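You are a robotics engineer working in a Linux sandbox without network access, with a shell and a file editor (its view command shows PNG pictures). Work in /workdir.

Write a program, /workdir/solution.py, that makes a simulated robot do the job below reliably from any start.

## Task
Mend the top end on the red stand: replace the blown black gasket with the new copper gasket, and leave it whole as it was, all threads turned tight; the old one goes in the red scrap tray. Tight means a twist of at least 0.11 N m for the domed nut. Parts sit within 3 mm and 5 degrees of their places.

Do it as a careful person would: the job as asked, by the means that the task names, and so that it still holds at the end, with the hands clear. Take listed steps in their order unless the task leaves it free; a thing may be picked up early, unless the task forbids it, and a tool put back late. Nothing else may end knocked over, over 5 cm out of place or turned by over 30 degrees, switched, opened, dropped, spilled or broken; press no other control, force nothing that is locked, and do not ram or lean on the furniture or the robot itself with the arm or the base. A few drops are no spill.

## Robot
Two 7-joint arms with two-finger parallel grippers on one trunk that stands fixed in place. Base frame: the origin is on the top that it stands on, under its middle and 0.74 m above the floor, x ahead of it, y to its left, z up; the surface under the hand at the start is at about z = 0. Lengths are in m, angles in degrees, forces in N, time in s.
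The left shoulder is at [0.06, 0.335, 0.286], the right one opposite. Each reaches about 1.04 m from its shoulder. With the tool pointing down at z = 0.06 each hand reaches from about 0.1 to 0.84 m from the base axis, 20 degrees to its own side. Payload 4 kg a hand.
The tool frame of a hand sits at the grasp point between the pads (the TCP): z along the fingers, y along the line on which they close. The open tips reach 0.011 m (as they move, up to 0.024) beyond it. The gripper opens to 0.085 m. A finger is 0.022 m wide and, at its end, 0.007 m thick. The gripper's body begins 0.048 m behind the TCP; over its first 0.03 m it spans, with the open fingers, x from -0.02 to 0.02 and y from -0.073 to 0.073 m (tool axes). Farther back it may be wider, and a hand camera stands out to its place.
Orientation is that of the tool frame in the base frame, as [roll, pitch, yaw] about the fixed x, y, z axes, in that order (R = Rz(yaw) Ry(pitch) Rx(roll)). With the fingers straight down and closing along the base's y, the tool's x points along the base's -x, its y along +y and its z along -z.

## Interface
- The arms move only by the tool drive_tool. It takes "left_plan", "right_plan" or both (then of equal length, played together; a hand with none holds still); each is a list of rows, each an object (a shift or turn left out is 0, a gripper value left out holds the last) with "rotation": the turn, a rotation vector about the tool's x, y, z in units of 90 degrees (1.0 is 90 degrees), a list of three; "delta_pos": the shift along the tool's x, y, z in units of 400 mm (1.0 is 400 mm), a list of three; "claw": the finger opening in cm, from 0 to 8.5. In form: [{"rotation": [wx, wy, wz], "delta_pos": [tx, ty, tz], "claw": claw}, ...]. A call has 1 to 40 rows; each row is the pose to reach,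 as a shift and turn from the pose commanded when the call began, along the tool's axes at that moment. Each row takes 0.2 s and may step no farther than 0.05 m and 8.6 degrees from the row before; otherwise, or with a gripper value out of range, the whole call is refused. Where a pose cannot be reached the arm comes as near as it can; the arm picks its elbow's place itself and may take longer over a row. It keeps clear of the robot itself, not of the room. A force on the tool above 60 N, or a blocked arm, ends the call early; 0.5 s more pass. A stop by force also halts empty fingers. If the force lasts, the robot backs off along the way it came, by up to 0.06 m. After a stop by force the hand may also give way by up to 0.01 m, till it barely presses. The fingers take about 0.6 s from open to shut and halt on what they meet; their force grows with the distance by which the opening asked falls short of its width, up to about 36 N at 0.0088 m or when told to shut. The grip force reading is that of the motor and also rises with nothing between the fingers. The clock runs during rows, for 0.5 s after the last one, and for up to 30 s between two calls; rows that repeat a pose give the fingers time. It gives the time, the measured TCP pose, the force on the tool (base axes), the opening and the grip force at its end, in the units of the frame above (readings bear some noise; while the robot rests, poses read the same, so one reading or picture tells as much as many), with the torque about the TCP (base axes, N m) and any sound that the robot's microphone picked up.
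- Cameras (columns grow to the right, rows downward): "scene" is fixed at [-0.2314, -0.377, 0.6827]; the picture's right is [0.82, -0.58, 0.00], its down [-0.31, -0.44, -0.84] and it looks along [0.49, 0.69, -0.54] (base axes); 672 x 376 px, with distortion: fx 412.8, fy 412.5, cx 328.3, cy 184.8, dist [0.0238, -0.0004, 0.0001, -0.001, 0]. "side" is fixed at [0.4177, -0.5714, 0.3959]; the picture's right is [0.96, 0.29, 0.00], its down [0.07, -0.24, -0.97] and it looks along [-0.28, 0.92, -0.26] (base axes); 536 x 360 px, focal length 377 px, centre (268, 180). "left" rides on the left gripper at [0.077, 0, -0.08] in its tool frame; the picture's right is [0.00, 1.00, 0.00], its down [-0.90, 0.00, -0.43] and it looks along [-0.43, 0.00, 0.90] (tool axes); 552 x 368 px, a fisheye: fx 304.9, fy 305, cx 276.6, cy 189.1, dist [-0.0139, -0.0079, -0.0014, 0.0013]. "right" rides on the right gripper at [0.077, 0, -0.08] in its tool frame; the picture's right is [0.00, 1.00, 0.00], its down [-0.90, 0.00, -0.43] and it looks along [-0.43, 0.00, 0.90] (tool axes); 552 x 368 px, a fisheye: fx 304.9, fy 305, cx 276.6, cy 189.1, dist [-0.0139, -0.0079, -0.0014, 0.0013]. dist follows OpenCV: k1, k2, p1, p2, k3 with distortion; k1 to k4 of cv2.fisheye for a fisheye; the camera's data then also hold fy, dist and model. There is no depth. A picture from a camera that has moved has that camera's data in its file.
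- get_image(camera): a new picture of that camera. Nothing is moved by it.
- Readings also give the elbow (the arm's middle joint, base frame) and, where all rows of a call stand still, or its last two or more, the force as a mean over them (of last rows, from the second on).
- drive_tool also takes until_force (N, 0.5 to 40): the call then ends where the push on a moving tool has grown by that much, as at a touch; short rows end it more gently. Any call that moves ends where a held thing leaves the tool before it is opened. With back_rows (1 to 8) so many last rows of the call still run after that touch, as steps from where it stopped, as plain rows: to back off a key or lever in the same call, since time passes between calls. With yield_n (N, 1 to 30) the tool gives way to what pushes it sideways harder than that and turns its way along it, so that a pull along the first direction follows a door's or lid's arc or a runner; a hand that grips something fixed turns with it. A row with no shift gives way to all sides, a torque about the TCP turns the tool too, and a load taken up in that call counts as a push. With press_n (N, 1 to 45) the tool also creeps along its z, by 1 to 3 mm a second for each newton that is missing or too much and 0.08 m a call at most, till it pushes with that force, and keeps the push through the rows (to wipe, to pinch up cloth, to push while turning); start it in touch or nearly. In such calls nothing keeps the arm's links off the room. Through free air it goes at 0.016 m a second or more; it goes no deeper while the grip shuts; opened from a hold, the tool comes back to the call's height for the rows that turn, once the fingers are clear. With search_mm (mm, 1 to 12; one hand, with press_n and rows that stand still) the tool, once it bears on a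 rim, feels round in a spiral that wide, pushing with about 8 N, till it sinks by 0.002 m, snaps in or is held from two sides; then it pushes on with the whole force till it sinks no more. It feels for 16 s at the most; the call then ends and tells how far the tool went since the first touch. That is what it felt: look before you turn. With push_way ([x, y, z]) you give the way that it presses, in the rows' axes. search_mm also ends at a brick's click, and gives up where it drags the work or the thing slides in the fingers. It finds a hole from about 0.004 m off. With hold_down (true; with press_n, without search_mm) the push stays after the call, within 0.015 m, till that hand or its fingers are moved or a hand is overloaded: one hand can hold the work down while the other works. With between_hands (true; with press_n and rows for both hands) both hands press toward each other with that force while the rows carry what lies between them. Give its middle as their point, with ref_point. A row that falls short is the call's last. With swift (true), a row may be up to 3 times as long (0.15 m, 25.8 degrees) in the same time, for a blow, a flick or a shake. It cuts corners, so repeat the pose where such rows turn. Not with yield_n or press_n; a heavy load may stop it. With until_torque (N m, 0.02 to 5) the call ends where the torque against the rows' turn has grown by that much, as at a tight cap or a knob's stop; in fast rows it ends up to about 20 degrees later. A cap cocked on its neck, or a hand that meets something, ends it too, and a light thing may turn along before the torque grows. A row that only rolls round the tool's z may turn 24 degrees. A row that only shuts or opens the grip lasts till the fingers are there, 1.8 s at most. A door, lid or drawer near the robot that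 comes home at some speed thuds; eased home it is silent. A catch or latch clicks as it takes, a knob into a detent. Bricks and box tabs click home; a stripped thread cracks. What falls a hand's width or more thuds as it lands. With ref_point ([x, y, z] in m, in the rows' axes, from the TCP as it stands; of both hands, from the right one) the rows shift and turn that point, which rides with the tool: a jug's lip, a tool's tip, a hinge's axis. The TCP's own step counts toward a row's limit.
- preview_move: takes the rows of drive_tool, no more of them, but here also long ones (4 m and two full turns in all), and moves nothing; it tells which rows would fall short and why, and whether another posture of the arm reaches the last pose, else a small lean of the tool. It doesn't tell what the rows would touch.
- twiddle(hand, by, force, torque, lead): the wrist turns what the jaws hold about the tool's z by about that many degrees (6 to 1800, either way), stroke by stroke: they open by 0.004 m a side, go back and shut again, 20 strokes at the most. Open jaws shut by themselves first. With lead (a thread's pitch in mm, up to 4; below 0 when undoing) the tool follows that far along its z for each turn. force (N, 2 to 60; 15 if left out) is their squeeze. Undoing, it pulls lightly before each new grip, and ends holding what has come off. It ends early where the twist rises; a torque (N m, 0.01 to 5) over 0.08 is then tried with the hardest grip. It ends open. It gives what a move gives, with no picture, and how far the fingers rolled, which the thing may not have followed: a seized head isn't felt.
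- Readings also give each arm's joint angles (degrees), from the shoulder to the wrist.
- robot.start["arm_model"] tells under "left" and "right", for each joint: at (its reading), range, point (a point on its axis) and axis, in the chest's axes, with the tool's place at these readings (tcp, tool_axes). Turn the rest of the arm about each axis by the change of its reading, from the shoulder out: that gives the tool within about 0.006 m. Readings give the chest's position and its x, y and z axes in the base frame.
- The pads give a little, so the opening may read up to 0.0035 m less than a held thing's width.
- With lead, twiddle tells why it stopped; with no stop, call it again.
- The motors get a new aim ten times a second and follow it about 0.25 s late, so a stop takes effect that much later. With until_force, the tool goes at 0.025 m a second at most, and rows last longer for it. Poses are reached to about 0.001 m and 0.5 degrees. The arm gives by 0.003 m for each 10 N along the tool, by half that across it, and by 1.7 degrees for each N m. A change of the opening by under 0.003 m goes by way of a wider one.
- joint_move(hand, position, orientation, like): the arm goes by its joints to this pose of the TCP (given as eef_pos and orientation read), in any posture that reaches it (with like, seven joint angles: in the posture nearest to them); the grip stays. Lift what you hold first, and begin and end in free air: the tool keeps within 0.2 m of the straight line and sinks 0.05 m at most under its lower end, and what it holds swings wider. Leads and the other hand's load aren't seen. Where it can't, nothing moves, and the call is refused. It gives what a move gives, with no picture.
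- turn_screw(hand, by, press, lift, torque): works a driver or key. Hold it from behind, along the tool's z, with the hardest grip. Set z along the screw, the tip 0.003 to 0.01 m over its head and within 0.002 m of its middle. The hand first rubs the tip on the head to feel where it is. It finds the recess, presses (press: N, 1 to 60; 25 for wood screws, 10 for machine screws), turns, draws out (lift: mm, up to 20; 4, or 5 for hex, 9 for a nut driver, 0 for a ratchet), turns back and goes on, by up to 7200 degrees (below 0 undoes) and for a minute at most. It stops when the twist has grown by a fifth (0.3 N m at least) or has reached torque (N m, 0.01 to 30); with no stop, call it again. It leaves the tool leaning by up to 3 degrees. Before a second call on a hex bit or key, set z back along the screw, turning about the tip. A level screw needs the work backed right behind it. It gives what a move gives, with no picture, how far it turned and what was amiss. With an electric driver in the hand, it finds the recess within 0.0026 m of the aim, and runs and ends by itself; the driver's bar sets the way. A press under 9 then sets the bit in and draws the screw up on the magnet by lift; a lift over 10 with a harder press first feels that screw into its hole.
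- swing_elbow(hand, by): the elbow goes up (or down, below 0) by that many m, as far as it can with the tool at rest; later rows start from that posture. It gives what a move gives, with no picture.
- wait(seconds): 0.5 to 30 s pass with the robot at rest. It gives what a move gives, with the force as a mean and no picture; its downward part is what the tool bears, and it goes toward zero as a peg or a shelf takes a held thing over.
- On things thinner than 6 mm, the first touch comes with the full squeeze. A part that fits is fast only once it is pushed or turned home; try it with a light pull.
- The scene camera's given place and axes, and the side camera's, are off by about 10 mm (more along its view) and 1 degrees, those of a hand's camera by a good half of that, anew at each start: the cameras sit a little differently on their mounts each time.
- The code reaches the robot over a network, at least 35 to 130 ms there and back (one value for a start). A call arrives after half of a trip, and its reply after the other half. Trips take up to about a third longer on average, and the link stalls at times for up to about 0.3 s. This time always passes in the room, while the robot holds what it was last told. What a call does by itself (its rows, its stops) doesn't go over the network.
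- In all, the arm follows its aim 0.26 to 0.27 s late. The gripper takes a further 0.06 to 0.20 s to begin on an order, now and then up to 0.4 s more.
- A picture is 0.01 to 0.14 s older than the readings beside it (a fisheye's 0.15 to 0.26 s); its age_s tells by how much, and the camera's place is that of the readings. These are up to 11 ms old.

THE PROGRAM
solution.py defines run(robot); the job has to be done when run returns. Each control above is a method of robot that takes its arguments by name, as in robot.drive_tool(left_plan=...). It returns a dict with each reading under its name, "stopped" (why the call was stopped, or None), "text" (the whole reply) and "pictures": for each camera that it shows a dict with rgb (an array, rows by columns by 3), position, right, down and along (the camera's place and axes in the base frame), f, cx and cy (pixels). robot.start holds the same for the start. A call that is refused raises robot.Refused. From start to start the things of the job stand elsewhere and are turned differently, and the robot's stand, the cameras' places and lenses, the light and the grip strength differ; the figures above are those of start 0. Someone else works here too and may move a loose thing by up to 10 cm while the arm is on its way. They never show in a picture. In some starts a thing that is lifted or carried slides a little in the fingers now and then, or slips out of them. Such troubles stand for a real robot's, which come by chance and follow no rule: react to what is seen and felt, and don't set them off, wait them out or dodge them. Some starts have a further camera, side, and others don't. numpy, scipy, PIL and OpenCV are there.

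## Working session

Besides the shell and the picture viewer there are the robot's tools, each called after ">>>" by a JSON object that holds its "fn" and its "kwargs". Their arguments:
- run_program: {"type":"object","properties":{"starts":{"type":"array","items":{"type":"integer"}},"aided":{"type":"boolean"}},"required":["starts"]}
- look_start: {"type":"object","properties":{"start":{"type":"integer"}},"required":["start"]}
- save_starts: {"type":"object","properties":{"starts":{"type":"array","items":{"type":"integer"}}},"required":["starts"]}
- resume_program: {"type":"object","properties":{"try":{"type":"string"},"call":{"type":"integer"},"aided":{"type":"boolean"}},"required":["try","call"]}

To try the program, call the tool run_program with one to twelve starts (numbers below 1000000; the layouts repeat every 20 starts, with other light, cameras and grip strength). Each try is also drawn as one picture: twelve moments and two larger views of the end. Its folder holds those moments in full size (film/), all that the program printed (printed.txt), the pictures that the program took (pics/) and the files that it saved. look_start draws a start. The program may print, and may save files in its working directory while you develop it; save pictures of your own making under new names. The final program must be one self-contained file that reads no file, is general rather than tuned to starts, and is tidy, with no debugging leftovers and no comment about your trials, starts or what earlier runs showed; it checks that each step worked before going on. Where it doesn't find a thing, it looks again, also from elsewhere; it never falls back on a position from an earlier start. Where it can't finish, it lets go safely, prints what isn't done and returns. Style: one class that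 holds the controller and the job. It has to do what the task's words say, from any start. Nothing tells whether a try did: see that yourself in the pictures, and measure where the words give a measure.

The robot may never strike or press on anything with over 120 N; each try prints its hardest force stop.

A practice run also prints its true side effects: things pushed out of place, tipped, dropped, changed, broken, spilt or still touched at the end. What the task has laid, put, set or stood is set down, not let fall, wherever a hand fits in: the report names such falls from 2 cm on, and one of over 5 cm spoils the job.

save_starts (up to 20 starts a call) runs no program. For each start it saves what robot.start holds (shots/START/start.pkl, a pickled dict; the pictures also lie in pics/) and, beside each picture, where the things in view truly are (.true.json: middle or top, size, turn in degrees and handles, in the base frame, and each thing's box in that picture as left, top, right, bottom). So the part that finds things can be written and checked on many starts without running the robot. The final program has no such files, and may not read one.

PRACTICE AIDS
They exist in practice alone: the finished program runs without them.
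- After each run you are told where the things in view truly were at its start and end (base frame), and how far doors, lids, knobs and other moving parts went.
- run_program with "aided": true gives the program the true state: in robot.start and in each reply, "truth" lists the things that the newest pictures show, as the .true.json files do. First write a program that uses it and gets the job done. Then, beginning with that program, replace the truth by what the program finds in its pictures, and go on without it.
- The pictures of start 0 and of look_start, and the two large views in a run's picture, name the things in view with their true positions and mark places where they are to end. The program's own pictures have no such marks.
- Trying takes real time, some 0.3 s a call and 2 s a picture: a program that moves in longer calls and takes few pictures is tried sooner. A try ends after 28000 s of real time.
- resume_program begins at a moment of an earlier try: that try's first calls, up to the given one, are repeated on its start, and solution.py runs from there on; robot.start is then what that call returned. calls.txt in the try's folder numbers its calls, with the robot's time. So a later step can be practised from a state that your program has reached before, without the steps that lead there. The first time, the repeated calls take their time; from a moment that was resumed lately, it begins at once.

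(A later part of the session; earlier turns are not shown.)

```bash
cd /workdir; sed -n 830,1260p dev/job.py
```

```text
        pose = hand and self.travel(*hand, opening=0.03) and self.see_nut(self.look(), nut['place'])
        if pose and not (nut['centred'] and apart(pose[0], nut['place']) < 0.003):
            nut.update(place=pose[0], centred=False)
        return bool(pose) and tilt(pose) < 45

    def take_off_nuts(self):
        for nut in self.nuts:
            if not self.take_from_stud(nut, NUT_SEAT):
                raise RuntimeError(f'the fingers get no hold of {nut["name"]}')
            self.park_nut(nut)

    def nut_grasps(self, place, failed):
        """The hand's poses for taking a nut at this place, those with the most room first."""
        def merit(way):
            return (min(self.air_room(place[None], *way)[0], 0.006) + 0.0001 * way[1]
                    + 0.3 * min(self.ground_room(place[None], way[0], NUT_ROOM)[0], 0.004)
                    - 0.01 * sum(abs(wrap(way[0] - heading)) < 25 for heading in failed))

        ways = sorted(itertools.product(ALL_ROUND, (0, -20)), key=merit, reverse=True)
        return (pinching(level(place, NUT_GRIP), *way) for way in ways)

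    def hover_over_nut(self, hand):
        """Comes down gently to look at a nut from over the grasp. False if something is in the way."""
        self.travel(level(hand[0], TRAVEL_HEIGHT), *hand[1:], opening=0.03)
        return not self.feel(level(hand[0], 0.08), 6)

    def suspects(self, nut):
        """Yields places where the nut may be: where it was left, then wherever the bench has changed."""
        yield nut['place']
        for _ in range(2):
            found = []
            for before in self.overviews:
                view = self.look_from([before['hand']])
                found += self.changes(view, before) if view else []
            places = []
            for _, place in sorted(found, key=lambda change: -change[0]):
                if all(apart(place, other) > 0.012 for other in places):
                    places.append(place)
            yield from places[:12]

    def find_nut(self, nut, failed):
        """The pose of the nut, with the hand left hovering over it."""
        others = [other['place'] for other in self.nuts if other['name'] in self.taken]
        for place in self.suspects(nut):
            if apart(place, self.engine[0]) > 0.055 and all(apart(place, other) > 0.012 for other in others):
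                self.untwist()
                hand = self.first_reachable(self.nut_grasps(place, failed))
                pose = hand and self.hover_over_nut(hand) and self.see_nut(self.look(), place, others)
                if pose:
                    return pose
        raise RuntimeError(f'{nut["name"]} is nowhere to be seen')

    def pinch_nut(self, hand):
        """Feels down to whatever the nut lies on and grips it there, any way up. False if that failed."""
        self.move(level(hand[0], self.place[2]))
        self.settle()
        self.feel(level(hand[0], 0.018), 3)
        self.move(self.place + up(0.0015))
        self.grip(0.0)
        if 0.012 < self.opening() < 0.021:
            return True
        self.grip(0.03)
        return False

    def recover_nut(self, nut):
        """Finds a nut that is not as it was left and stands it on a free place.

        One on its side is taken with the hand leaning toward its dome and set down leaning the other way."""
        failed = []
        for attempt in range(2 * ATTEMPTS):
            self.taken.pop(nut['name'], None)
            pose = self.find_nut(nut, failed)
            hand, headings, lean = pinching(pose[0], self.heading, self.lean), ALL_ROUND, self.lean
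            if tilt(pose) > 45:
                dome = bearing(pose[1][:, 2])
                headings = self.heading - dome + 60 * attempt + np.array([30, 45, 60])
                roomy = min(self.air_room(pose[0][None], dome, -20), self.ground_room(pose[0][None], dome, NUT_ROOM)) > -0.002
                lifting = roomy and self.first_reachable([pinching(pose[0] + 0.003 * pose[1][:, 2] + up(NUT_GRIP), dome, -20)])
                if lifting:
                    self.hover_over_nut(lifting)
                    hand, headings, lean = lifting, ALL_ROUND, 50
            nut.update(place=pose[0], centred=False)
            if not self.pinch_nut(hand):
                failed.append(self.heading)
                continue
            parked = self.set_down(nut['name'], NUT_ROOM, headings, lean, 2.5)
            nut.update(place=level(self.fingertips()), heading=self.heading)
            if parked and self.still_stands(nut):
                return
        raise RuntimeError(f'{nut["name"]} cannot be stood upright')

    def fetch_nut(self, nut):
        """Picks the nut up from the bench, on the tool's axis. False if that failed."""
        if not self.still_stands(nut):
            self.recover_nut(nut)
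            return False
        self.taken.pop(nut['name'], None)
        self.travel(level(nut['place'], 0.048), self.heading)
        if not self.feel(level(nut['place'], NUT_GRIP), 6):
            self.grip(0.0)
            if not nut['centred']:
                self.centre_nut()
            if self.holds(NUT_WIDTH):
                return True
        self.put_down()
        self.recover_nut(nut)
        return False

    def centre_nut(self):
        """Shuts the fingers on the standing nut from other sides, which slides it onto the tool's axis."""
        middle, place = self.heading, self.place[None]
        for heading in (middle + 60, middle - 60, middle):
            room = min(self.air_room(place, heading), self.ground_room(place, heading, NUT_ROOM) + 0.006)
            if heading == middle or room > 0 and self.reach([(self.place, heading, 0, None)]):
                self.drive(self.regrip(self.place, heading))

    def start_nut(self, nut):
        """Sets the held nut over the tip of its stud. False if it does not sink onto the thread."""
        sunk = THREAD_START + NUT_GRIP + 0.002
        self.measure_stroke(nut)
        if not (self.holds(NUT_WIDTH) and self.move(self.place, nut['high'])
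                and self.travel(level(nut['stud'], STUD_TOP + NUT_GRIP + 0.007), nut['high'])):
            return False
        self.feel(level(nut['stud'], sunk - 0.008), 3)
        if self.holds(NUT_WIDTH) and self.tool()[0][2] > sunk:
            self.drive([(*self.here(), None)] * 3, press_n=5, search_mm=3)
        return self.holds(NUT_WIDTH) and self.tool()[0][2] < sunk + 0.002 and apart(self.place, nut['stud']) < 0.004

    def run_down(self, nut):
        """Turns the started nut down until it resists. Gives the degrees turned, or 0 if the thread did not take."""
        stroke = nut['high'] - nut['low']
        way = [(level(nut['stud'], self.place[2]), nut['high'], 0, None)]
        for turned in np.arange(stroke, 3300, stroke):
            end = level(nut['stud'], max(THREAD_START - PITCH * turned / 360, NUT_SEAT) + NUT_GRIP)
            self.drive(way)
            if not self.drive(self.line(self.here(), (end - up(0.0006), nut['low'], 0)), until_torque=0.1):
                turned -= self.heading - nut['low']
                if turned > 1800 or self.tighten(nut) >= TORQUE_ENOUGH:
                    return turned
            if not self.holds(NUT_WIDTH) or turned - stroke < 600 <= turned and self.comes_off(nut):
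                return 0
            way = self.regrip(end, nut['high'])
        return 0

    def tighten(self, nut):
        """Turns the gripped nut on in small steps until the twist is reached or the jaws begin to give.

        Gives the highest twist that lasted for three steps."""
        place, twists, narrowest = level(nut['stud'], self.place[2]), [], self.opening()
        for _ in range(36):
            if self.heading - 4 < nut['low']:
                self.drive(self.regrip(place, self.heading + 60))
            self.drive([(place, self.heading - 4, 0, None)] * 2)
            twists.append(self.reading['right_moment'][2])
            narrowest = min(narrowest, self.opening())
            giving = narrowest < NUT_WIDTH + 0.0005 and self.opening() > narrowest + 0.001
            if len(twists) >= 3 and (np.mean(twists[-3:]) > TORQUE_AIM or giving):
                break
        nut['flats'] = self.heading + 12
        return float(np.convolve(twists, np.ones(3) / 3, 'valid').max()) if self.holds(NUT_WIDTH) else 0.0

    def put_on_nut(self, nut):
        for _ in range(2 * ATTEMPTS):
            if not self.fetch_nut(nut):
                continue
            turned = self.start_nut(nut) and self.run_down(nut)
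            if turned > 1800:
                self.drive(self.regrip(level(nut['stud'], NUT_SEAT + NUT_GRIP), self.heading))
                self.tighten(nut)
                self.release()
                return
            if self.holds(NUT_WIDTH) and apart(self.place, nut['stud']) < 0.004 and not self.comes_off(nut):
                self.unscrew(nut, self.tool()[0][2] - NUT_GRIP - 0.001)
            self.park_nut(nut)
        raise RuntimeError(f'{nut["name"]} does not go onto its stud')

    def put_on_nuts(self):
        for nut in self.nuts:
            self.put_on_nut(nut)

    def check_nuts(self):
        """Goes over all nuts crosswise once more, now that the head is drawn down, and measures their twist."""
        for nut in self.nuts:
            for _ in range(3):
                self.travel(level(nut['stud'], 0.225), nut['high'] - (nut['high'] - nut['flats']) % 60, opening=NUT_OPEN)
                self.feel(level(nut['stud'], NUT_SEAT + NUT_GRIP), 8)
                self.grip(0.0)
                twist = self.tighten(nut)
                self.release()
                if twist >= TORQUE_ENOUGH:
                    print(f'{nut["name"]} is tight: {twist:.2f} N m')
                    break
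            else:
                raise RuntimeError(f'{nut["name"]} bears only {twist:.2f} N m')

    # ---------------------------------------------------------------- head and gaskets

    @staticmethod
    def head_headings(pose):
        return bearing(pose[1][:, 1]) + np.array([0, 180])

    def grasps(self, model, pose):
        """Yields the hand's poses that can take the part, the best first."""
        if model is HEAD:
            for heading in self.head_headings(pose):
                yield pose[0] + pose[1] @ HEAD_GRIP, heading, 0
            return
        heading, tab = bearing(pose[1][:, 0]) + 90, pose[0] + pose[1] @ TAB_GRIP
        if tab[2] < 0.012:    # lying flat, it is caught between the corners of the pads
            corner = level(pose[0] + pose[1] @ (0, -0.058, 0), max(tab[2], 0.001) - 0.004)
            for lean in FLAT:
                yield corner - tool_axes(heading, lean) @ (-0.011, 0, tip_reach(TAB_WIDTH)), heading, lean
            return
        for lean in (15, 10, 5, 0):
            yield tab - PINCH * tool_axes(heading, lean)[:, 2], heading, lean

    def approach(self, model):
        """Hovers over the part's grip and sees the part from there. Gives its pose and the grasp."""
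        for _ in range(ATTEMPTS):
            self.untwist()
            pose = self.poses[model['name']]
            hand = self.first_reachable(self.grasps(model, pose))
            views = []
            if hand:
                hover = max(hand[0][2] + 0.085, 0.22 if apart(hand[0], self.engine[0]) < 0.1 else 0)
                self.travel(level(hand[0], hover), *hand[1:], opening=HEAD_OPEN if model is HEAD else TAB_OPEN)
                views.append(self.look())
            seen = self.find(model, *views)
            if hand and apart(self.place, hand[0]) < 0.001 and np.linalg.norm(seen[0] - pose[0]) < 0.012:
                hand = self.first_reachable(self.grasps(model, seen))
                if hand and abs(hand[1] - self.heading) < 7:
                    return seen, hand
        raise RuntimeError(f'the {model["name"]} is out of reach')

    def take(self, model, pose, hand):
        """Grips the part below the hovering hand and lifts it clear. False if it is not in the fingers then."""
        width, force = (HEAD_WIDTH, 15) if model is HEAD else (TAB_WIDTH, 6)
        self.move(level(hand[0], self.place[2]), *hand[1:])
        self.settle()
        if self.feel(hand[0], force / 2 + 1) and self.place[2] > hand[0][2] + 0.007:
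            self.move(self.place + up(0.05))
            return False
        if model is OLD_GASKET and self.seated(pose, GASKET_SEAT):
            close = self.best_fit(self.look(), model, [self.gasket_seat], 'xyZ')
            if close and apart(close[0], self.engine[0]) < 0.002:
                self.gasket_seat = pose = close
        self.grip(0.0)
        self.note_held(model, pose)
        if self.holds(width):
            self.feel(self.place + up(0.012), 10 + force)
        if self.holds(width) and apart(pose[0], self.engine[0]) < 0.03:
            if model is HEAD and self.seated(self.poses[OLD_GASKET['name']], GASKET_SEAT):
                self.leave_gasket()
            clear = self.place + up(STUD_TOP + 0.014 - self.held_pose()[0][2] + 0.07 * np.sin(np.radians(tilt(pose))))
            for _ in range(ATTEMPTS):
                if not self.feel(clear, force) or not self.holds(width):
                    break
        if self.holds(width) and self.see_held() and (apart(pose[0], self.engine[0]) > 0.03
                                                      or self.held_pose()[0][2] > STUD_TOP + 0.004):
            return True
        self.put_down()
        return False

    def leave_gasket(self):
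        """Raises the held head most of the way up the studs. If the old gasket comes along, starts over."""
        low, heading = self.place, self.heading
        rim = self.gasket_seat[0] + GASKET_RIM @ self.gasket_seat[1].T
        for _ in range(ATTEMPTS):
            self.feel(low + up(0.06), 15)
            view = self.look()
            shown = self.project(view, rim[self.visible(view, rim)])
            if not self.holds(HEAD_WIDTH) or not len(shown) or np.median(self.sample(view, shown[None])) < DARK:
                return
            self.feel(low - up(0.014), 8)
            self.feel(low - up(0.008), 25)
            self.drive([(self.place + (x, y, 0), heading + angle, 0, None) for x, y, angle in (
                (0.002, 0, 0), (-0.002, 0, 0), (0, 0.002, 0), (0, -0.002, 0), (0, 0, 3), (0, 0, -3), (0, 0, 0)) for _ in range(3)])

    def seated(self, pose, height):
        return (np.linalg.norm(pose[0] - self.engine[0] - up(height)) < 0.003
                and Rotation.from_matrix(pose[1] @ self.engine[1].T).magnitude() < np.radians(4))

    def lower_onto_studs(self, seat, width, force):
        """Threads the held part over the studs and lets go of it on its seat. False if it did not get there."""
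        hand = self.first_reachable([self.hand_for((level(seat[0], STUD_TOP + 0.012), seat[1]))])
        if not hand or not self.travel(*hand):
            return False
        for attempt in range(2 * ATTEMPTS):
            if not self.holds(width) or not self.see_held():
                return False
            place, heading, lean = self.hand_for(seat)
            height = self.held_pose()[0][2] - seat[0][2]
            if height < 0.003:
                self.release()
                return True
            self.move(place + up(height + (0.002 if attempt else -0.003)), heading, lean)
            if not attempt:
                self.settle()
            self.feel(place - up(0.004), force + attempt / 2)
            if self.holds(width) and attempt % 2 and self.held_pose()[0][2] > STUD_TOP - 0.006:
                self.drive([(*self.here(), None)] * 3, press_n=5, search_mm=4)
                self.feel(level(self.place, place[2] - 0.004), force)
        return False

    def park_head(self):
        if not (self.holds(HEAD_WIDTH) and self.set_down(HEAD['name'], HEAD_ROOM, [self.heading], self.lean, 8)):
            self.put_down()

    def take_off_head(self):
        for _ in range(ATTEMPTS):
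            pose, hand = self.approach(HEAD)
            if pose[0][2] < 0.01:
                self.taken[HEAD['name']] = pose[0], HEAD_ROOM['radius']
                return
            if self.take(HEAD, pose, hand):
                self.park_head()
        raise RuntimeError('the head does not come off')

    def put_on_head(self):
        for _ in range(ATTEMPTS):
            pose, hand = self.approach(HEAD)
            if self.seated(pose, HEAD_SEAT):
                self.taken.pop(HEAD['name'], None)
                return
            if self.take(HEAD, pose, hand) and not self.lower_onto_studs(raised(self.engine, HEAD_SEAT), HEAD_WIDTH, 8):
                self.move(level(self.place, max(self.place[2], STUD_TOP + 0.014 + HEAD_GRIP[2])), step=0.01)
                self.park_head()
        raise RuntimeError('the head does not go onto its seat')

    def lay_in_tray(self):
        """Lays the held gasket flat in the tray, whichever way round the arm can. False if it is not let go there."""
        for _ in range(ATTEMPTS):
            tray = self.find(TRAY)
            if not self.holds(TAB_WIDTH) or not self.see_held():
                return False
            ways = sorted((tray[1], tray[1] @ turn('z', 180)), key=lambda axes: -axes[:, 1] @ self.engine[1][:, 1])
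            goals = [self.hand_for((level(tray[0], TRAY_FLOOR) + axes @ (0, 0.019, 0), axes)) for axes in ways]
            hand = self.first_reachable((place, heading, min(lean, most)) for most in (30, 8) for place, heading, lean in goals)
            if not hand:
                raise RuntimeError('the scrap tray is out of reach')
            if not self.travel(hand[0] + up(0.04), *hand[1:]):
                return False
            still = self.best_fit(self.look(), TRAY, [tray], 'xyZ')
            if still and apart(still[0], tray[0]) < 0.008:
                self.feel(hand[0] - up(0.003), 3)
                if not self.see_held():
                    return False
                if self.in_tray(self.held_pose()):
                    self.release()
                    return True
        return False

    def in_tray(self, pose):
        tray = self.poses[TRAY['name']]
        outline = (pose[0] + OLD_GASKET['points'] @ pose[1].T - tray[0]) @ tray[1]
        return bool((np.abs(outline) < [0.061, 0.084, 0.02]).all())

    def scrap_old_gasket(self):
        for _ in range(ATTEMPTS):
            pose, hand = self.approach(OLD_GASKET)
            if not self.take(OLD_GASKET, pose, hand):
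                continue
            if not self.lay_in_tray():
                self.put_down()
            self.move(level(self.place, max(self.place[2], 0.2)))
            view = self.look()
            self.find(TRAY, view)
            if self.in_tray(self.find(OLD_GASKET, view)):
                return
        raise RuntimeError('the old gasket does not get into the tray')

    def put_on_new_gasket(self):
        for _ in range(ATTEMPTS):
            pose, hand = self.approach(NEW_GASKET)
            if self.seated(pose, GASKET_SEAT):
                return
            if self.take(NEW_GASKET, pose, hand) and not self.lower_onto_studs(self.gasket_seat, TAB_WIDTH, 3):
                self.put_down()
        raise RuntimeError('the new gasket does not go onto its seat')

    def inspect(self):
        """A last look from above, with the hand clear: the head on its seat, the old gasket in the tray."""
        self.move(level(self.place, 0.3))
        for view in self.look_around(self.engine[0]):
            pose = self.best_fit(view, ENGINE, [self.engine], 'xyzZ')
            if pose and self.seated(pose, 0):
                self.find(TRAY, view)
                if not self.in_tray(self.find(OLD_GASKET, view)):
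                    self.scrap_old_gasket()
                return
        raise RuntimeError('the top end does not look whole')

    # ---------------------------------------------------------------- the job

    def repair(self):
        steps = [('find the parts', self.survey),
                 ('take off the nuts', self.take_off_nuts),
                 ('lift off the head', self.take_off_head),
                 ('put the old gasket in the scrap tray', self.scrap_old_gasket),
                 ('lay the new gasket', self.put_on_new_gasket),
                 ('put the head back', self.put_on_head),
                 ('screw on the nuts', self.put_on_nuts),
                 ('check that the nuts are tight', self.check_nuts),
                 ('inspect the work', self.inspect)]
        for done, (_, step) in enumerate(steps):
            try:
                step()
            except (RuntimeError, self.robot.Refused) as trouble:
                print(f'Stopped: {trouble}. Not done: {", ".join(name for name, _ in steps[done:])}.')
                self.give_up()
                return
        print('The top end is mended.')

    def give_up(self):
        try:
            self.adopt_measured_pose()
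            self.put_down()
            self.move(level(self.place, max(self.place[2], 0.3)))
        except (RuntimeError, self.robot.Refused) as trouble:
            print(f'The hand could not be drawn clear: {trouble}.')


def run(robot):
    TopEndRepair(robot).repair()
```

```bash
cd /workdir; cat dev/x4.py dev/tail.py dev/mk.sh dev/sh.sh dev/lg.sh; for s in 100 103 105 106 107 108 111 112 116 117 60 39; do echo "== $s"; grep -E '^(DROP|TRUTH|FAIL|START|OFF|LAY)' runs/020_start$s/log.txt | cut -c1-170; done
```

```text
def run(robot):
    spy = Spy(robot); c = TopEndRepair(spy); rng = np.random.default_rng(int(abs(robot.start['right_eef_pos'][1]) * 1e6) + int(robot.start['pictures']['right']['rgb'].sum()) % 1000)
    def T(tag, *names):
        r = spy.get_image(camera='right')
        L = [x for x in r['truth'] if any(n in x['name'] for n in names) and (abs(x['centre'][2] - 0.182) > 0.0005)]
        print('TRUTH', tag, [(x['name'][:8], x.get('centre'), x.get('tilt'), x.get('yaw'), x.get('foot_top_z')) for x in L], file=LOG)
    inner = c.drive; armed = [False]
    def drive(way, **o):
        high = [i for i, w in enumerate(way) if w[0][2] > 0.225 and 0 < i < len(way) - 3]
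        if armed[0] and not o and len(high) > 2 and 0.011 < c.opening() < 0.03:
            armed[0] = False; i = int(rng.choice(high)); n = min(i + 9, len(way))
            print('DROP', fmt(way[i][0]), file=LOG)
            inner([(*w[:3], c.opening() + 0.008 if k >= i else None) for k, w in enumerate(way[:n])]); inner([(*c.here(), 0.0)] * 3); T('dropped', 'domed', 'copper')
            return False
        return inner(way, **o)
    c.drive = drive
    def nut_exp():
        nut = c.nuts[0]; c.take_from_stud(nut, NUT_SEAT)
        for k in range(4):
            if k % 2: c.measure_stroke(nut)
            armed[0] = True
            if k == 2: c.measure_stroke(nut)
            armed[0] and k == 2 and print('not dropped', file=LOG)
            c.park_nut(nut); armed[0] = False; T('recovered', 'domed')
            for _ in range(4):
                if c.fetch_nut(nut): break
            T('fetched', 'domed'); print('OFF', fmt(c.tool()[0]), file=LOG)
            if k == 0: c.measure_stroke(nut); print('START', c.start_nut(nut), file=LOG); c.move(c.place + up(0.02))
        c.park_nut(nut)
    def gasket_exp():
        pose, hand = c.approach(NEW_GASKET); c.take(NEW_GASKET, pose, hand); c.taken.pop('tab'); c.taken.pop('head')
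        for lean in rng.permutation([15, 25, 35]):
            FLAT[:] = [int(lean)]
            if c.held:
                p, h, _ = c.choose_spot(HEAD_ROOM, [75, 90, 105])
                hand = c.first_reachable([c.hand_for((level(p, 0.1), turn('z', h - 90)))]); c.travel(*hand); c.release(); c.move(c.place + up(0.03)); T('dropped', 'copper')
            pose, hand = c.approach(NEW_GASKET); ok = c.take(NEW_GASKET, pose, hand); T(f'taken {lean} {ok}', 'copper')
            if ok: c.move(c.place + up(0.12), step=0.025); c.see_held(); T('high', 'copper')
        if c.held: print('LAY', c.lay_in_tray(), file=LOG); T('laid', 'copper')
    c.survey()
    for exp in (nut_exp, gasket_exp):
        try: exp()
        except Exception as e:
            armed[0] = False; print(exp.__name__, repr(e)); print('FAIL', repr(e), file=LOG); print(traceback.format_exc(), file=LOG); c.give_up()


# ---- development logging (not part of the final program)
import pickle, sys, traceback, time
LOG = open('log.txt', 'w', buffering=1)
def fmt(x, d=1):
    if isinstance(x, dict): return x.get('name', 'dict')
    if isinstance(x, tuple) and len(x) == 2 and getattr(x[1], 'shape', None) == (3, 3):
        return f'{fmt(x[0])}/{np.round(Rotation.from_matrix(x[1]).as_euler("xyz", degrees=True), 1).tolist()}'.replace(' ', '')
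    if isinstance(x, np.ndarray) and x.shape == (3,): return str(np.round(x * 1000, d).tolist()).replace(' ', '')
    if isinstance(x, (tuple, list)) and len(x) < 5: return '(' + ' '.join(fmt(y) for y in x) + ')'
    if isinstance(x, (float, np.floating)): return f'{x:.3f}'
    if isinstance(x, (bool, np.bool_, int, str, type(None))): return str(x)
    return '.'
def chain():
    f, names = sys._getframe(2), []
    while f:
        if f.f_code.co_name in vars(TopEndRepair) and f.f_code.co_name not in ('repair', 'drive', 'move'): names.append(f.f_code.co_name)
        f = f.f_back
    return names
class Spy:
    def __init__(s, robot): s.r, s.start, s.Refused, s.n, s.last, s.k = robot, robot.start, robot.Refused, 0, robot.start, 0
    def __getattr__(s, name):
        def call(**kw):
            r = getattr(s.r, name)(**kw); s.k += 1
            if name == 'preview_move':
                if r.get('right hand would fall short'): print('      preview', len(kw['right_plan']), str(r['right hand would fall short'])[:110], file=LOG)
            elif name == 'get_image':
                p = dict(r['pictures'][kw['camera']]); p.update({k: v for k, v in s.last.items() if k.startswith('right_') or k == 't'})
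                p['truth'], p['tag'] = r.get('truth'), '.'.join(chain()[::-1][:-1][-2:]); pickle.dump(p, open(f'v{s.n:03d}.pkl', 'wb'))
                print(f'   PIC {s.n} {p["tag"]}', file=LOG); s.n += 1
            else:
                s.last = r; o = {k: v for k, v in kw.items() if k not in ('right_plan', 'position', 'orientation', 'like')}
                sound = {k: v for k, v in r.items() if 'sound' in k or 'heard' in k}
                print(f'#{s.k} {r["t"]:.1f} {"<".join(chain()[:2])} n{len(kw.get("right_plan", []))} {fmt(np.array(r["right_eef_pos"]))} h{wrap(r["right_orientation"][2]):.1f} F{r["right_contact_force"]} M{r["right_moment"]} o{r["right_opening"]*1000:.1f} g{r["right_grasp_force"]} {o or ""} {"STOP " + r["stopped"][:110] if r["stopped"] else ""} {sound or ""} J{r["right_joint angles"]}'.replace(', ', ','), file=LOG)
            return r
        return call
def traced(name):
    inner = getattr(TopEndRepair, name)
    def outer(self, *a, **k):
        try: out = inner(self, *a, **k)
        except Exception as e:
            print(f'  = {name} RAISED {e!r}', file=LOG); raise
        extra = ''
        if name == 'see_held' and self.held: extra = fmt(self.held_pose()) + ' rel ' + fmt(self.held[1:])
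        if name == 'measure_engine' and self.engine: extra = fmt(self.engine) + str(self.mount.round(4)); pickle.dump((self.mount, self.engine, self.poses, self.bench, self.taken), open('state.pkl', 'wb'))
        if name in ('measure_stroke', 'park_nut', 'fetch_nut', 'still_stands'): extra = ' '.join(f'{k}={fmt(v)}' for k, v in a[0].items() if k != 'name')
        print(f'  = {name}({" ".join(fmt(x) for x in a if not (isinstance(x, dict) and "image" in x))}) -> {fmt(out)} {extra}', file=LOG)
        return out
    setattr(TopEndRepair, name, outer)
for _name in TRACE:
    if hasattr(TopEndRepair, _name): traced(_name)
def run(robot):
    try: TopEndRepair(Spy(robot)).repair()
    except Exception:
        print(traceback.format_exc()[-900:]); print(traceback.format_exc(), file=LOG)
#!/bin/bash
cd /workdir/dev
{ cat job.py; echo; echo "TRACE = 'leave_gasket take_from_stud comes_off measure_engine measure_stroke unscrew park_nut find_nut fetch_nut start_nut run_down tighten approach take see_held spot see_nut still_stands recover_nut pinch_nut hover_over_nut lower_onto_studs set_down in_tray lay_in_tray put_down choose_spot $*'.split()"; cat tail.py; } > ../solution.py
python -c "import ast;ast.parse(open('/workdir/solution.py').read())"
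#!/bin/bash
# sh.sh run start first-call last-call [width]
awk -v a=$3 -v b=$4 '/^#/{n=substr($1,2)+0} n>=a && n<=b' /workdir/runs/$1_start$2/log.txt | sed -E 's/ +J\[[^]]*\]//; s/stopped in row ([0-9]+) \(right hand\): the (.{22}).*/r\1 \2/; s/until_//; s/[{}'"'"']//g' | cut -c1-${5:-180}
#!/bin/bash
# lg.sh run start from-pattern count width
sed -n "/$3/,\$p" /workdir/runs/$1_start$2/log.txt | head -${4:-40} | sed -E 's/ +J\[[^]]*\]//; s/stopped in row ([0-9]+) \(right hand\): the (.{22}).*/r\1 \2/; s/until_//; s/[{}'"'"']//g' | cut -c1-${5:-190}
== 100
DROP [82.7,164.3,240.0]
TRUTH dropped [('new copp', [0.328, 0.023, 0.021], 0, -78.0, [0.02, 0.022]), ('domed nu', [0.085, 0.162, 0.009], 0, 112.0, [0.0, 0.018])]
TRUTH recovered [('domed nu', [0.015, 0.183, 0.007], 99, 36.0, [-0.006, 0.02])]
TRUTH fetched [('domed nu', [0.064, 0.162, 0.009], 0, -180.0, [0.0, 0.018])]
OFF [65.7,162.0,27.4]
START True
DROP [92.4,165.2,240.0]
TRUTH dropped [('new copp', [0.328, 0.023, 0.021], 0, -78.0, [0.02, 0.022]), ('domed nu', [0.091, 0.167, 0.009], 0, 125.0, [0.0, 0.018])]
TRUTH recovered [('domed nu', [0.065, 0.161, 0.009], 0, 119.0, [0.0, 0.018])]
TRUTH fetched [('domed nu', [0.065, 0.161, 0.009], 0, 120.0, [0.0, 0.018])]
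OFF [66.1,160.8,27.9]
DROP [66.1,160.3,240.0]
TRUTH dropped [('new copp', [0.328, 0.023, 0.021], 0, -78.0, [0.02, 0.022]), ('domed nu', [0.065, 0.161, 0.009], 0, 120.0, [0.0, 0.018])]
TRUTH recovered [('domed nu', [0.064, 0.162, 0.009], 0, 106.0, [0.0, 0.018])]
TRUTH fetched [('domed nu', [0.063, 0.162, 0.009], 0, 105.0, [0.0, 0.018])]
OFF [64.0,161.6,27.4]
DROP [153.4,170.7,240.0]
TRUTH dropped [('new copp', [0.328, 0.023, 0.021], 0, -78.0, [0.02, 0.022]), ('domed nu', [0.088, 0.214, 0.007], 99, -82.0, [-0.002, 0.017])]
TRUTH recovered [('domed nu', [0.06, 0.158, 0.007], 99, -139.0, [-0.002, 0.017])]
TRUTH fetched [('domed nu', [0.062, 0.156, 0.008], 97, -119.0, [-0.002, 0.018])]
OFF [57.8,158.6,28.4]
FAIL Refused('row 9 steps farther than a row can; nothing moved')
TRUTH dropped [('new copp', [0.317, 0.19, 0.001], 0, -105.0, [0.0, 0.002])]
TRUTH taken 25 True [('new copp', [0.317, 0.19, 0.011], 0, -105.0, [0.011, 0.012])]
TRUTH high [('new copp', [0.328, 0.19, 0.001], 0, -86.0, [0.0, 0.002])]
TRUTH dropped [('new copp', [0.328, 0.19, 0.001], 0, -86.0, [0.0, 0.002])]
TRUTH taken 35 True [('new copp', [0.328, 0.189, 0.011], 0, -86.0, [0.01, 0.012])]
TRUTH high [('new copp', [0.324, 0.189, 0.001], 0, -107.0, [0.0, 0.002])]
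TRUTH dropped [('new copp', [0.324, 0.189, 0.001], 0, -107.0, [0.0, 0.002])]
TRUTH taken 15 True [('new copp', [0.323, 0.189, 0.01], 0, -108.0, [0.009, 0.011])]
TRUTH high [('new copp', [0.323, 0.189, 0.13], 0, -108.0, [0.129, 0.131])]
LAY True
TRUTH laid [('new copp', [0.172, 0.025, 0.005], 0, -90.0, [0.004, 0.006])]
== 103
DROP [350.1,102.4,240.0]
TRUTH dropped [('new copp', [0.423, 0.019, 0.021], 0, -80.0, [0.02, 0.022]), ('domed nu', [0.478, 0.028, 0.007], 99, 22.0, [-0.002, 0.017])]
FAIL Refused('row 9 steps farther than a row can; nothing moved')
TRUTH dropped [('new copp', [0.149, 0.088, 0.001], 0, -94.0, [0.0, 0.002])]
TRUTH taken 25 True [('new copp', [0.149, 0.089, 0.012], 0, -94.0, [0.011, 0.013])]
TRUTH high [('new copp', [0.149, 0.088, 0.001], 0, -94.0, [0.0, 0.002])]
TRUTH dropped [('new copp', [0.149, 0.088, 0.001], 0, -94.0, [0.0, 0.002])]
FAIL RuntimeError('the new gasket is out of reach')
== 105
DROP [210.0,177.0,236.0]
TRUTH dropped [('new copp', [0.326, 0.077, 0.021], 0, -89.0, [0.02, 0.022]), ('domed nu', [0.209, 0.176, 0.19], 0, 163.0, [0.181, 0.199])]
FAIL RuntimeError('nut 1 is nowhere to be seen')
TRUTH dropped [('new copp', [0.319, 0.2, 0.004], 3, -90.0, [0.0, 0.008])]
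TRUTH taken 35 True [('new copp', [0.319, 0.2, 0.015], 3, -90.0, [0.011, 0.019])]
TRUTH high [('new copp', [0.319, 0.199, 0.135], 3, -90.0, [0.131, 0.139])]
TRUTH dropped [('new copp', [0.323, 0.199, 0.004], 3, -89.0, [0.0, 0.008])]
TRUTH taken 15 True [('new copp', [0.322, 0.202, 0.015], 3, -88.0, [0.011, 0.019])]
TRUTH high [('new copp', [0.323, 0.201, 0.135], 3, -88.0, [0.131, 0.139])]
TRUTH dropped [('new copp', [0.321, 0.2, 0.004], 3, -91.0, [0.0, 0.008])]
TRUTH taken 25 True [('new copp', [0.321, 0.2, 0.016], 3, -90.0, [0.012, 0.019])]
TRUTH high [('new copp', [0.322, 0.199, 0.136], 3, -90.0, [0.132, 0.14])]
LAY False
TRUTH laid [('new copp', [0.172, 0.006, 0.04], 0, 90.0, [0.039, 0.042])]
== 106
DROP [42.7,162.6,240.0]
TRUTH dropped [('new copp', [0.318, 0.024, 0.021], 0, -97.0, [0.02, 0.022]), ('domed nu', [0.03, 0.168, 0.009], 0, 91.0, [0.0, 0.018])]
TRUTH recovered [('domed nu', [0.04, 0.164, 0.009], 0, 61.0, [0.0, 0.018])]
TRUTH fetched [('domed nu', [0.04, 0.165, 0.009], 0, 62.0, [0.0, 0.018])]
OFF [40.1,164.5,27.1]
START True
DROP [127.8,143.7,240.0]
TRUTH dropped [('new copp', [0.318, 0.024, 0.021], 0, -97.0, [0.02, 0.022]), ('domed nu', [-0.251, 0.078, -0.731], 0, 42.0, [-0.74, -0.722])]
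FAIL RuntimeError('nut 1 is nowhere to be seen')
TRUTH dropped [('new copp', [0.321, 0.154, 0.001], 0, -90.0, [0.0, 0.002])]
TRUTH taken 15 False [('new copp', [0.321, 0.154, 0.001], 0, -90.0, [0.0, 0.002])]
TRUTH taken 25 True [('new copp', [0.321, 0.153, 0.012], 0, -91.0, [0.011, 0.013])]
TRUTH high [('new copp', [0.322, 0.153, 0.132], 0, -91.0, [0.131, 0.133])]
TRUTH dropped [('new copp', [0.319, 0.154, 0.001], 0, -91.0, [0.0, 0.002])]
TRUTH taken 35 False [('new copp', [0.319, 0.154, 0.001], 0, -90.0, [0.0, 0.002])]
== 107
DROP [356.4,190.9,240.0]
TRUTH dropped [('new copp', [0.412, 0.085, 0.021], 0, -90.0, [0.02, 0.022]), ('domed nu', [0.358, 0.194, 0.009], 0, 27.0, [0.0, 0.018])]
TRUTH recovered [('domed nu', [0.154, 0.102, 0.009], 0, -28.0, [0.0, 0.018])]
TRUTH fetched [('domed nu', [0.154, 0.102, 0.009], 0, -16.0, [0.0, 0.018])]
OFF [154.9,100.8,27.6]
START True
DROP [338.9,185.1,240.0]
TRUTH dropped [('new copp', [0.412, 0.085, 0.021], 0, -90.0, [0.02, 0.022]), ('domed nu', [0.474, 0.248, 0.007], 99, 72.0, [-0.002, 0.017])]
TRUTH recovered [('domed nu', [0.398, 0.204, 0.009], 0, -136.0, [0.0, 0.018])]
TRUTH fetched [('domed nu', [0.399, 0.204, 0.009], 0, -134.0, [0.0, 0.018])]
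OFF [398.6,203.6,26.9]
DROP [398.2,203.0,236.0]
TRUTH dropped [('new copp', [0.412, 0.085, 0.021], 0, -90.0, [0.02, 0.022]), ('domed nu', [0.399, 0.204, 0.009], 0, -138.0, [0.0, 0.018])]
FAIL Refused('row 10 steps farther than a row can; nothing moved')
TRUTH dropped [('new copp', [0.141, 0.134, 0.001], 0, -106.0, [0.0, 0.002])]
TRUTH taken 25 True [('new copp', [0.14, 0.135, 0.011], 0, -105.0, [0.011, 0.012])]
TRUTH high [('new copp', [0.142, 0.135, 0.001], 0, -89.0, [0.0, 0.002])]
TRUTH dropped [('new copp', [0.142, 0.135, 0.001], 0, -89.0, [0.0, 0.002])]
TRUTH taken 35 True [('new copp', [0.141, 0.136, 0.011], 0, -87.0, [0.01, 0.012])]
TRUTH high [('new copp', [0.141, 0.136, 0.131], 0, -87.0, [0.13, 0.132])]
TRUTH dropped [('new copp', [0.142, 0.135, 0.001], 0, -106.0, [0.0, 0.002])]
TRUTH taken 15 True [('new copp', [0.143, 0.135, 0.012], 0, -106.0, [0.011, 0.012])]
TRUTH high [('new copp', [0.144, 0.135, 0.133], 0, -106.0, [0.132, 0.134])]
LAY True
TRUTH laid [('new copp', [0.273, 0.023, 0.005], 0, -90.0, [0.004, 0.006])]
== 108
DROP [173.8,211.4,240.0]
TRUTH dropped [('new copp', [0.315, 0.127, 0.021], 0, -95.0, [0.02, 0.022]), ('domed nu', [0.192, 0.006, 0.011], 99, -9.0, [-0.002, 0.024])]
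TRUTH recovered [('domed nu', [0.072, 0.175, 0.009], 0, 157.0, [0.0, 0.018])]
TRUTH fetched [('domed nu', [0.073, 0.174, 0.009], 0, 159.0, [0.0, 0.018])]
OFF [73.2,174.2,27.5]
START True
DROP [72.1,170.8,240.0]
TRUTH dropped [('new copp', [0.315, 0.127, 0.021], 0, -95.0, [0.02, 0.022]), ('domed nu', [0.07, 0.172, 0.009], 0, 26.0, [0.0, 0.018])]
TRUTH recovered [('domed nu', [0.072, 0.171, 0.009], 0, 177.0, [0.0, 0.018])]
TRUTH fetched [('domed nu', [0.072, 0.171, 0.009], 0, 176.0, [0.0, 0.018])]
OFF [72.8,170.5,27.6]
DROP [73.1,170.2,236.0]
TRUTH dropped [('new copp', [0.315, 0.127, 0.021], 0, -95.0, [0.02, 0.022]), ('domed nu', [0.075, 0.172, 0.009], 0, 160.0, [0.0, 0.018])]
TRUTH recovered [('domed nu', [0.073, 0.169, 0.009], 0, -48.0, [0.0, 0.018])]
TRUTH fetched [('domed nu', [0.072, 0.169, 0.009], 0, -47.0, [0.0, 0.018])]
OFF [72.3,169.0,26.8]
DROP [209.4,225.6,236.0]
TRUTH dropped [('new copp', [0.315, 0.127, 0.021], 0, -95.0, [0.02, 0.022]), ('domed nu', [0.209, 0.226, 0.19], 0, -39.0, [0.181, 0.199])]
FAIL RuntimeError('nut 1 is nowhere to be seen')
FAIL RuntimeError('the new gasket is out of reach')
== 111
DROP [178.3,154.1,240.0]
TRUTH dropped [('new copp', [0.415, -0.05, 0.021], 0, -100.0, [0.02, 0.022]), ('domed nu', [0.17, 0.154, 0.009], 0, 119.0, [0.0, 0.018])]
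TRUTH recovered [('domed nu', [0.173, 0.155, 0.009], 0, 120.0, [0.0, 0.018])]
TRUTH fetched [('domed nu', [0.173, 0.154, 0.009], 0, 120.0, [0.0, 0.018])]
OFF [174.3,154.5,27.5]
START True
DROP [209.4,147.5,240.0]
TRUTH dropped [('new copp', [0.415, -0.05, 0.021], 0, -100.0, [0.02, 0.022]), ('domed nu', [0.206, 0.143, 0.009], 0, 64.0, [0.0, 0.018])]
FAIL RuntimeError('nut 1 is nowhere to be seen')
TRUTH dropped [('new copp', [0.417, 0.14, 0.001], 0, -106.0, [0.0, 0.002])]
TRUTH taken 35 True [('new copp', [0.418, 0.14, 0.012], 0, -107.0, [0.011, 0.013])]
TRUTH high [('new copp', [0.418, 0.14, 0.132], 0, -107.0, [0.131, 0.133])]
TRUTH dropped [('new copp', [0.416, 0.143, 0.001], 0, -104.0, [0.0, 0.002])]
TRUTH taken 25 False [('new copp', [0.415, 0.143, 0.001], 0, -105.0, [0.0, 0.002])]
TRUTH taken 15 True [('new copp', [0.414, 0.144, 0.011], 0, -104.0, [0.01, 0.012])]
TRUTH high [('new copp', [0.416, 0.143, 0.132], 0, -104.0, [0.131, 0.133])]
LAY True
TRUTH laid [('new copp', [0.272, -0.026, 0.005], 0, -90.0, [0.004, 0.006])]
== 112
DROP [207.8,76.5,239.0]
TRUTH dropped [('new copp', [0.32, -0.058, 0.021], 0, -105.0, [0.02, 0.022]), ('domed nu', [0.209, 0.076, 0.19], 0, 159.0, [0.181, 0.199])]
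FAIL RuntimeError('nut 1 is nowhere to be seen')
TRUTH dropped [('new copp', [0.316, 0.09, 0.001], 0, -104.0, [0.0, 0.002])]
TRUTH taken 35 True [('new copp', [0.316, 0.09, 0.012], 0, -105.0, [0.011, 0.013])]
TRUTH high [('new copp', [0.309, 0.092, 0.001], 0, -116.0, [0.0, 0.002])]
TRUTH dropped [('new copp', [0.309, 0.092, 0.001], 0, -116.0, [0.0, 0.002])]
TRUTH taken 25 False [('new copp', [0.309, 0.092, 0.001], 0, -116.0, [0.0, 0.002])]
TRUTH taken 15 False [('new copp', [0.309, 0.092, 0.001], 0, -116.0, [0.0, 0.002])]
== 116
DROP [259.9,175.8,240.0]
TRUTH dropped [('new copp', [0.346, 0.028, 0.021], 0, -92.0, [0.02, 0.022]), ('domed nu', [0.259, 0.176, 0.19], 0, 158.0, [0.181, 0.199])]
FAIL RuntimeError('the arm fell short of its aim')
FAIL RuntimeError('the arm fell short of its aim')
== 117
DROP [73.2,152.4,240.0]
TRUTH dropped [('new copp', [0.306, -0.109, 0.021], 0, -101.0, [0.02, 0.022]), ('domed nu', [0.074, 0.151, 0.009], 0, 120.0, [0.0, 0.018])]
TRUTH recovered [('domed nu', [0.074, 0.151, 0.009], 0, 120.0, [0.0, 0.018])]
TRUTH fetched [('domed nu', [0.073, 0.15, 0.009], 0, 120.0, [0.0, 0.018])]
OFF [73.5,150.0,26.5]
START True
DROP [170.9,96.6,240.0]
TRUTH dropped [('new copp', [0.306, -0.109, 0.021], 0, -101.0, [0.02, 0.022]), ('domed nu', [0.17, 0.089, 0.183], 82, -30.0, [0.171, 0.195])]
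FAIL RuntimeError('nut 1 is nowhere to be seen')
TRUTH dropped [('new copp', [0.317, 0.091, 0.001], 0, -105.0, [0.0, 0.002])]
TRUTH taken 25 True [('new copp', [0.318, 0.091, 0.012], 0, -107.0, [0.011, 0.013])]
TRUTH high [('new copp', [0.317, 0.091, 0.132], 0, -107.0, [0.131, 0.133])]
TRUTH dropped [('new copp', [0.318, 0.091, 0.001], 0, -105.0, [0.0, 0.002])]
TRUTH taken 15 True [('new copp', [0.318, 0.092, 0.012], 0, -107.0, [0.011, 0.012])]
TRUTH high [('new copp', [0.317, 0.091, 0.132], 0, -107.0, [0.131, 0.133])]
TRUTH dropped [('new copp', [0.318, 0.091, 0.001], 0, -100.0, [0.0, 0.002])]
TRUTH taken 35 True [('new copp', [0.318, 0.092, 0.011], 0, -101.0, [0.01, 0.012])]
TRUTH high [('new copp', [0.313, 0.092, 0.001], 0, -108.0, [0.0, 0.002])]
LAY False
TRUTH laid [('new copp', [0.313, 0.092, 0.001], 0, -108.0, [0.0, 0.002])]
== 60
DROP [79.0,163.8,240.0]
TRUTH dropped [('new copp', [0.328, 0.023, 0.021], 0, -78.0, [0.02, 0.022]), ('domed nu', [0.085, 0.163, 0.009], 0, 109.0, [0.0, 0.018])]
TRUTH recovered [('domed nu', [0.074, 0.164, 0.009], 0, 106.0, [0.0, 0.018])]
TRUTH fetched [('domed nu', [0.074, 0.164, 0.009], 0, 105.0, [0.0, 0.018])]
OFF [75.5,163.9,27.6]
START True
DROP [210.0,176.4,236.0]
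TRUTH dropped [('new copp', [0.328, 0.023, 0.021], 0, -78.0, [0.02, 0.022]), ('domed nu', [0.209, 0.176, 0.19], 0, -76.0, [0.181, 0.199])]
FAIL RuntimeError('nut 1 is nowhere to be seen')
TRUTH dropped [('new copp', [0.32, 0.192, 0.001], 0, -102.0, [0.0, 0.002])]
TRUTH taken 25 True [('new copp', [0.322, 0.191, 0.011], 0, -104.0, [0.01, 0.011])]
TRUTH high [('new copp', [0.32, 0.191, 0.131], 0, -104.0, [0.13, 0.132])]
TRUTH dropped [('new copp', [0.317, 0.192, 0.001], 0, -104.0, [0.0, 0.002])]
TRUTH taken 15 True [('new copp', [0.317, 0.192, 0.012], 0, -104.0, [0.011, 0.012])]
TRUTH high [('new copp', [0.317, 0.193, 0.132], 0, -104.0, [0.131, 0.133])]
TRUTH dropped [('new copp', [0.319, 0.192, 0.001], 0, -105.0, [0.0, 0.002])]
TRUTH taken 35 True [('new copp', [0.321, 0.194, 0.012], 0, -104.0, [0.011, 0.012])]
TRUTH high [('new copp', [0.326, 0.193, 0.001], 0, -92.0, [0.0, 0.002])]
LAY False
TRUTH laid [('new copp', [0.326, 0.193, 0.001], 0, -92.0, [0.0, 0.002])]
== 39
DROP [207.9,89.4,240.0]
TRUTH dropped [('new copp', [0.389, -0.083, 0.021], 0, -73.0, [0.02, 0.022])]
FAIL RuntimeError('nut 1 cannot be stood upright')
TRUTH dropped [('new copp', [0.366, 0.089, 0.001], 0, -105.0, [0.0, 0.002])]
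TRUTH taken 35 False [('new copp', [0.4, 0.124, 0.001], 0, -101.0, [0.0, 0.002])]
TRUTH taken 15 True [('new copp', [0.4, 0.124, 0.011], 0, -102.0, [0.01, 0.012])]
TRUTH high [('new copp', [0.398, 0.123, 0.13], 0, -102.0, [0.129, 0.131])]
TRUTH dropped [('new copp', [0.369, 0.091, 0.001], 0, -100.0, [0.0, 0.002])]
TRUTH taken 25 True [('new copp', [0.369, 0.092, 0.011], 0, -101.0, [0.01, 0.012])]
TRUTH high [('new copp', [0.369, 0.092, 0.131], 0, -101.0, [0.131, 0.132])]
LAY False
TRUTH laid [('new copp', [0.31, -0.029, 0.017], 15, 26.0, [-0.003, 0.037])]
```

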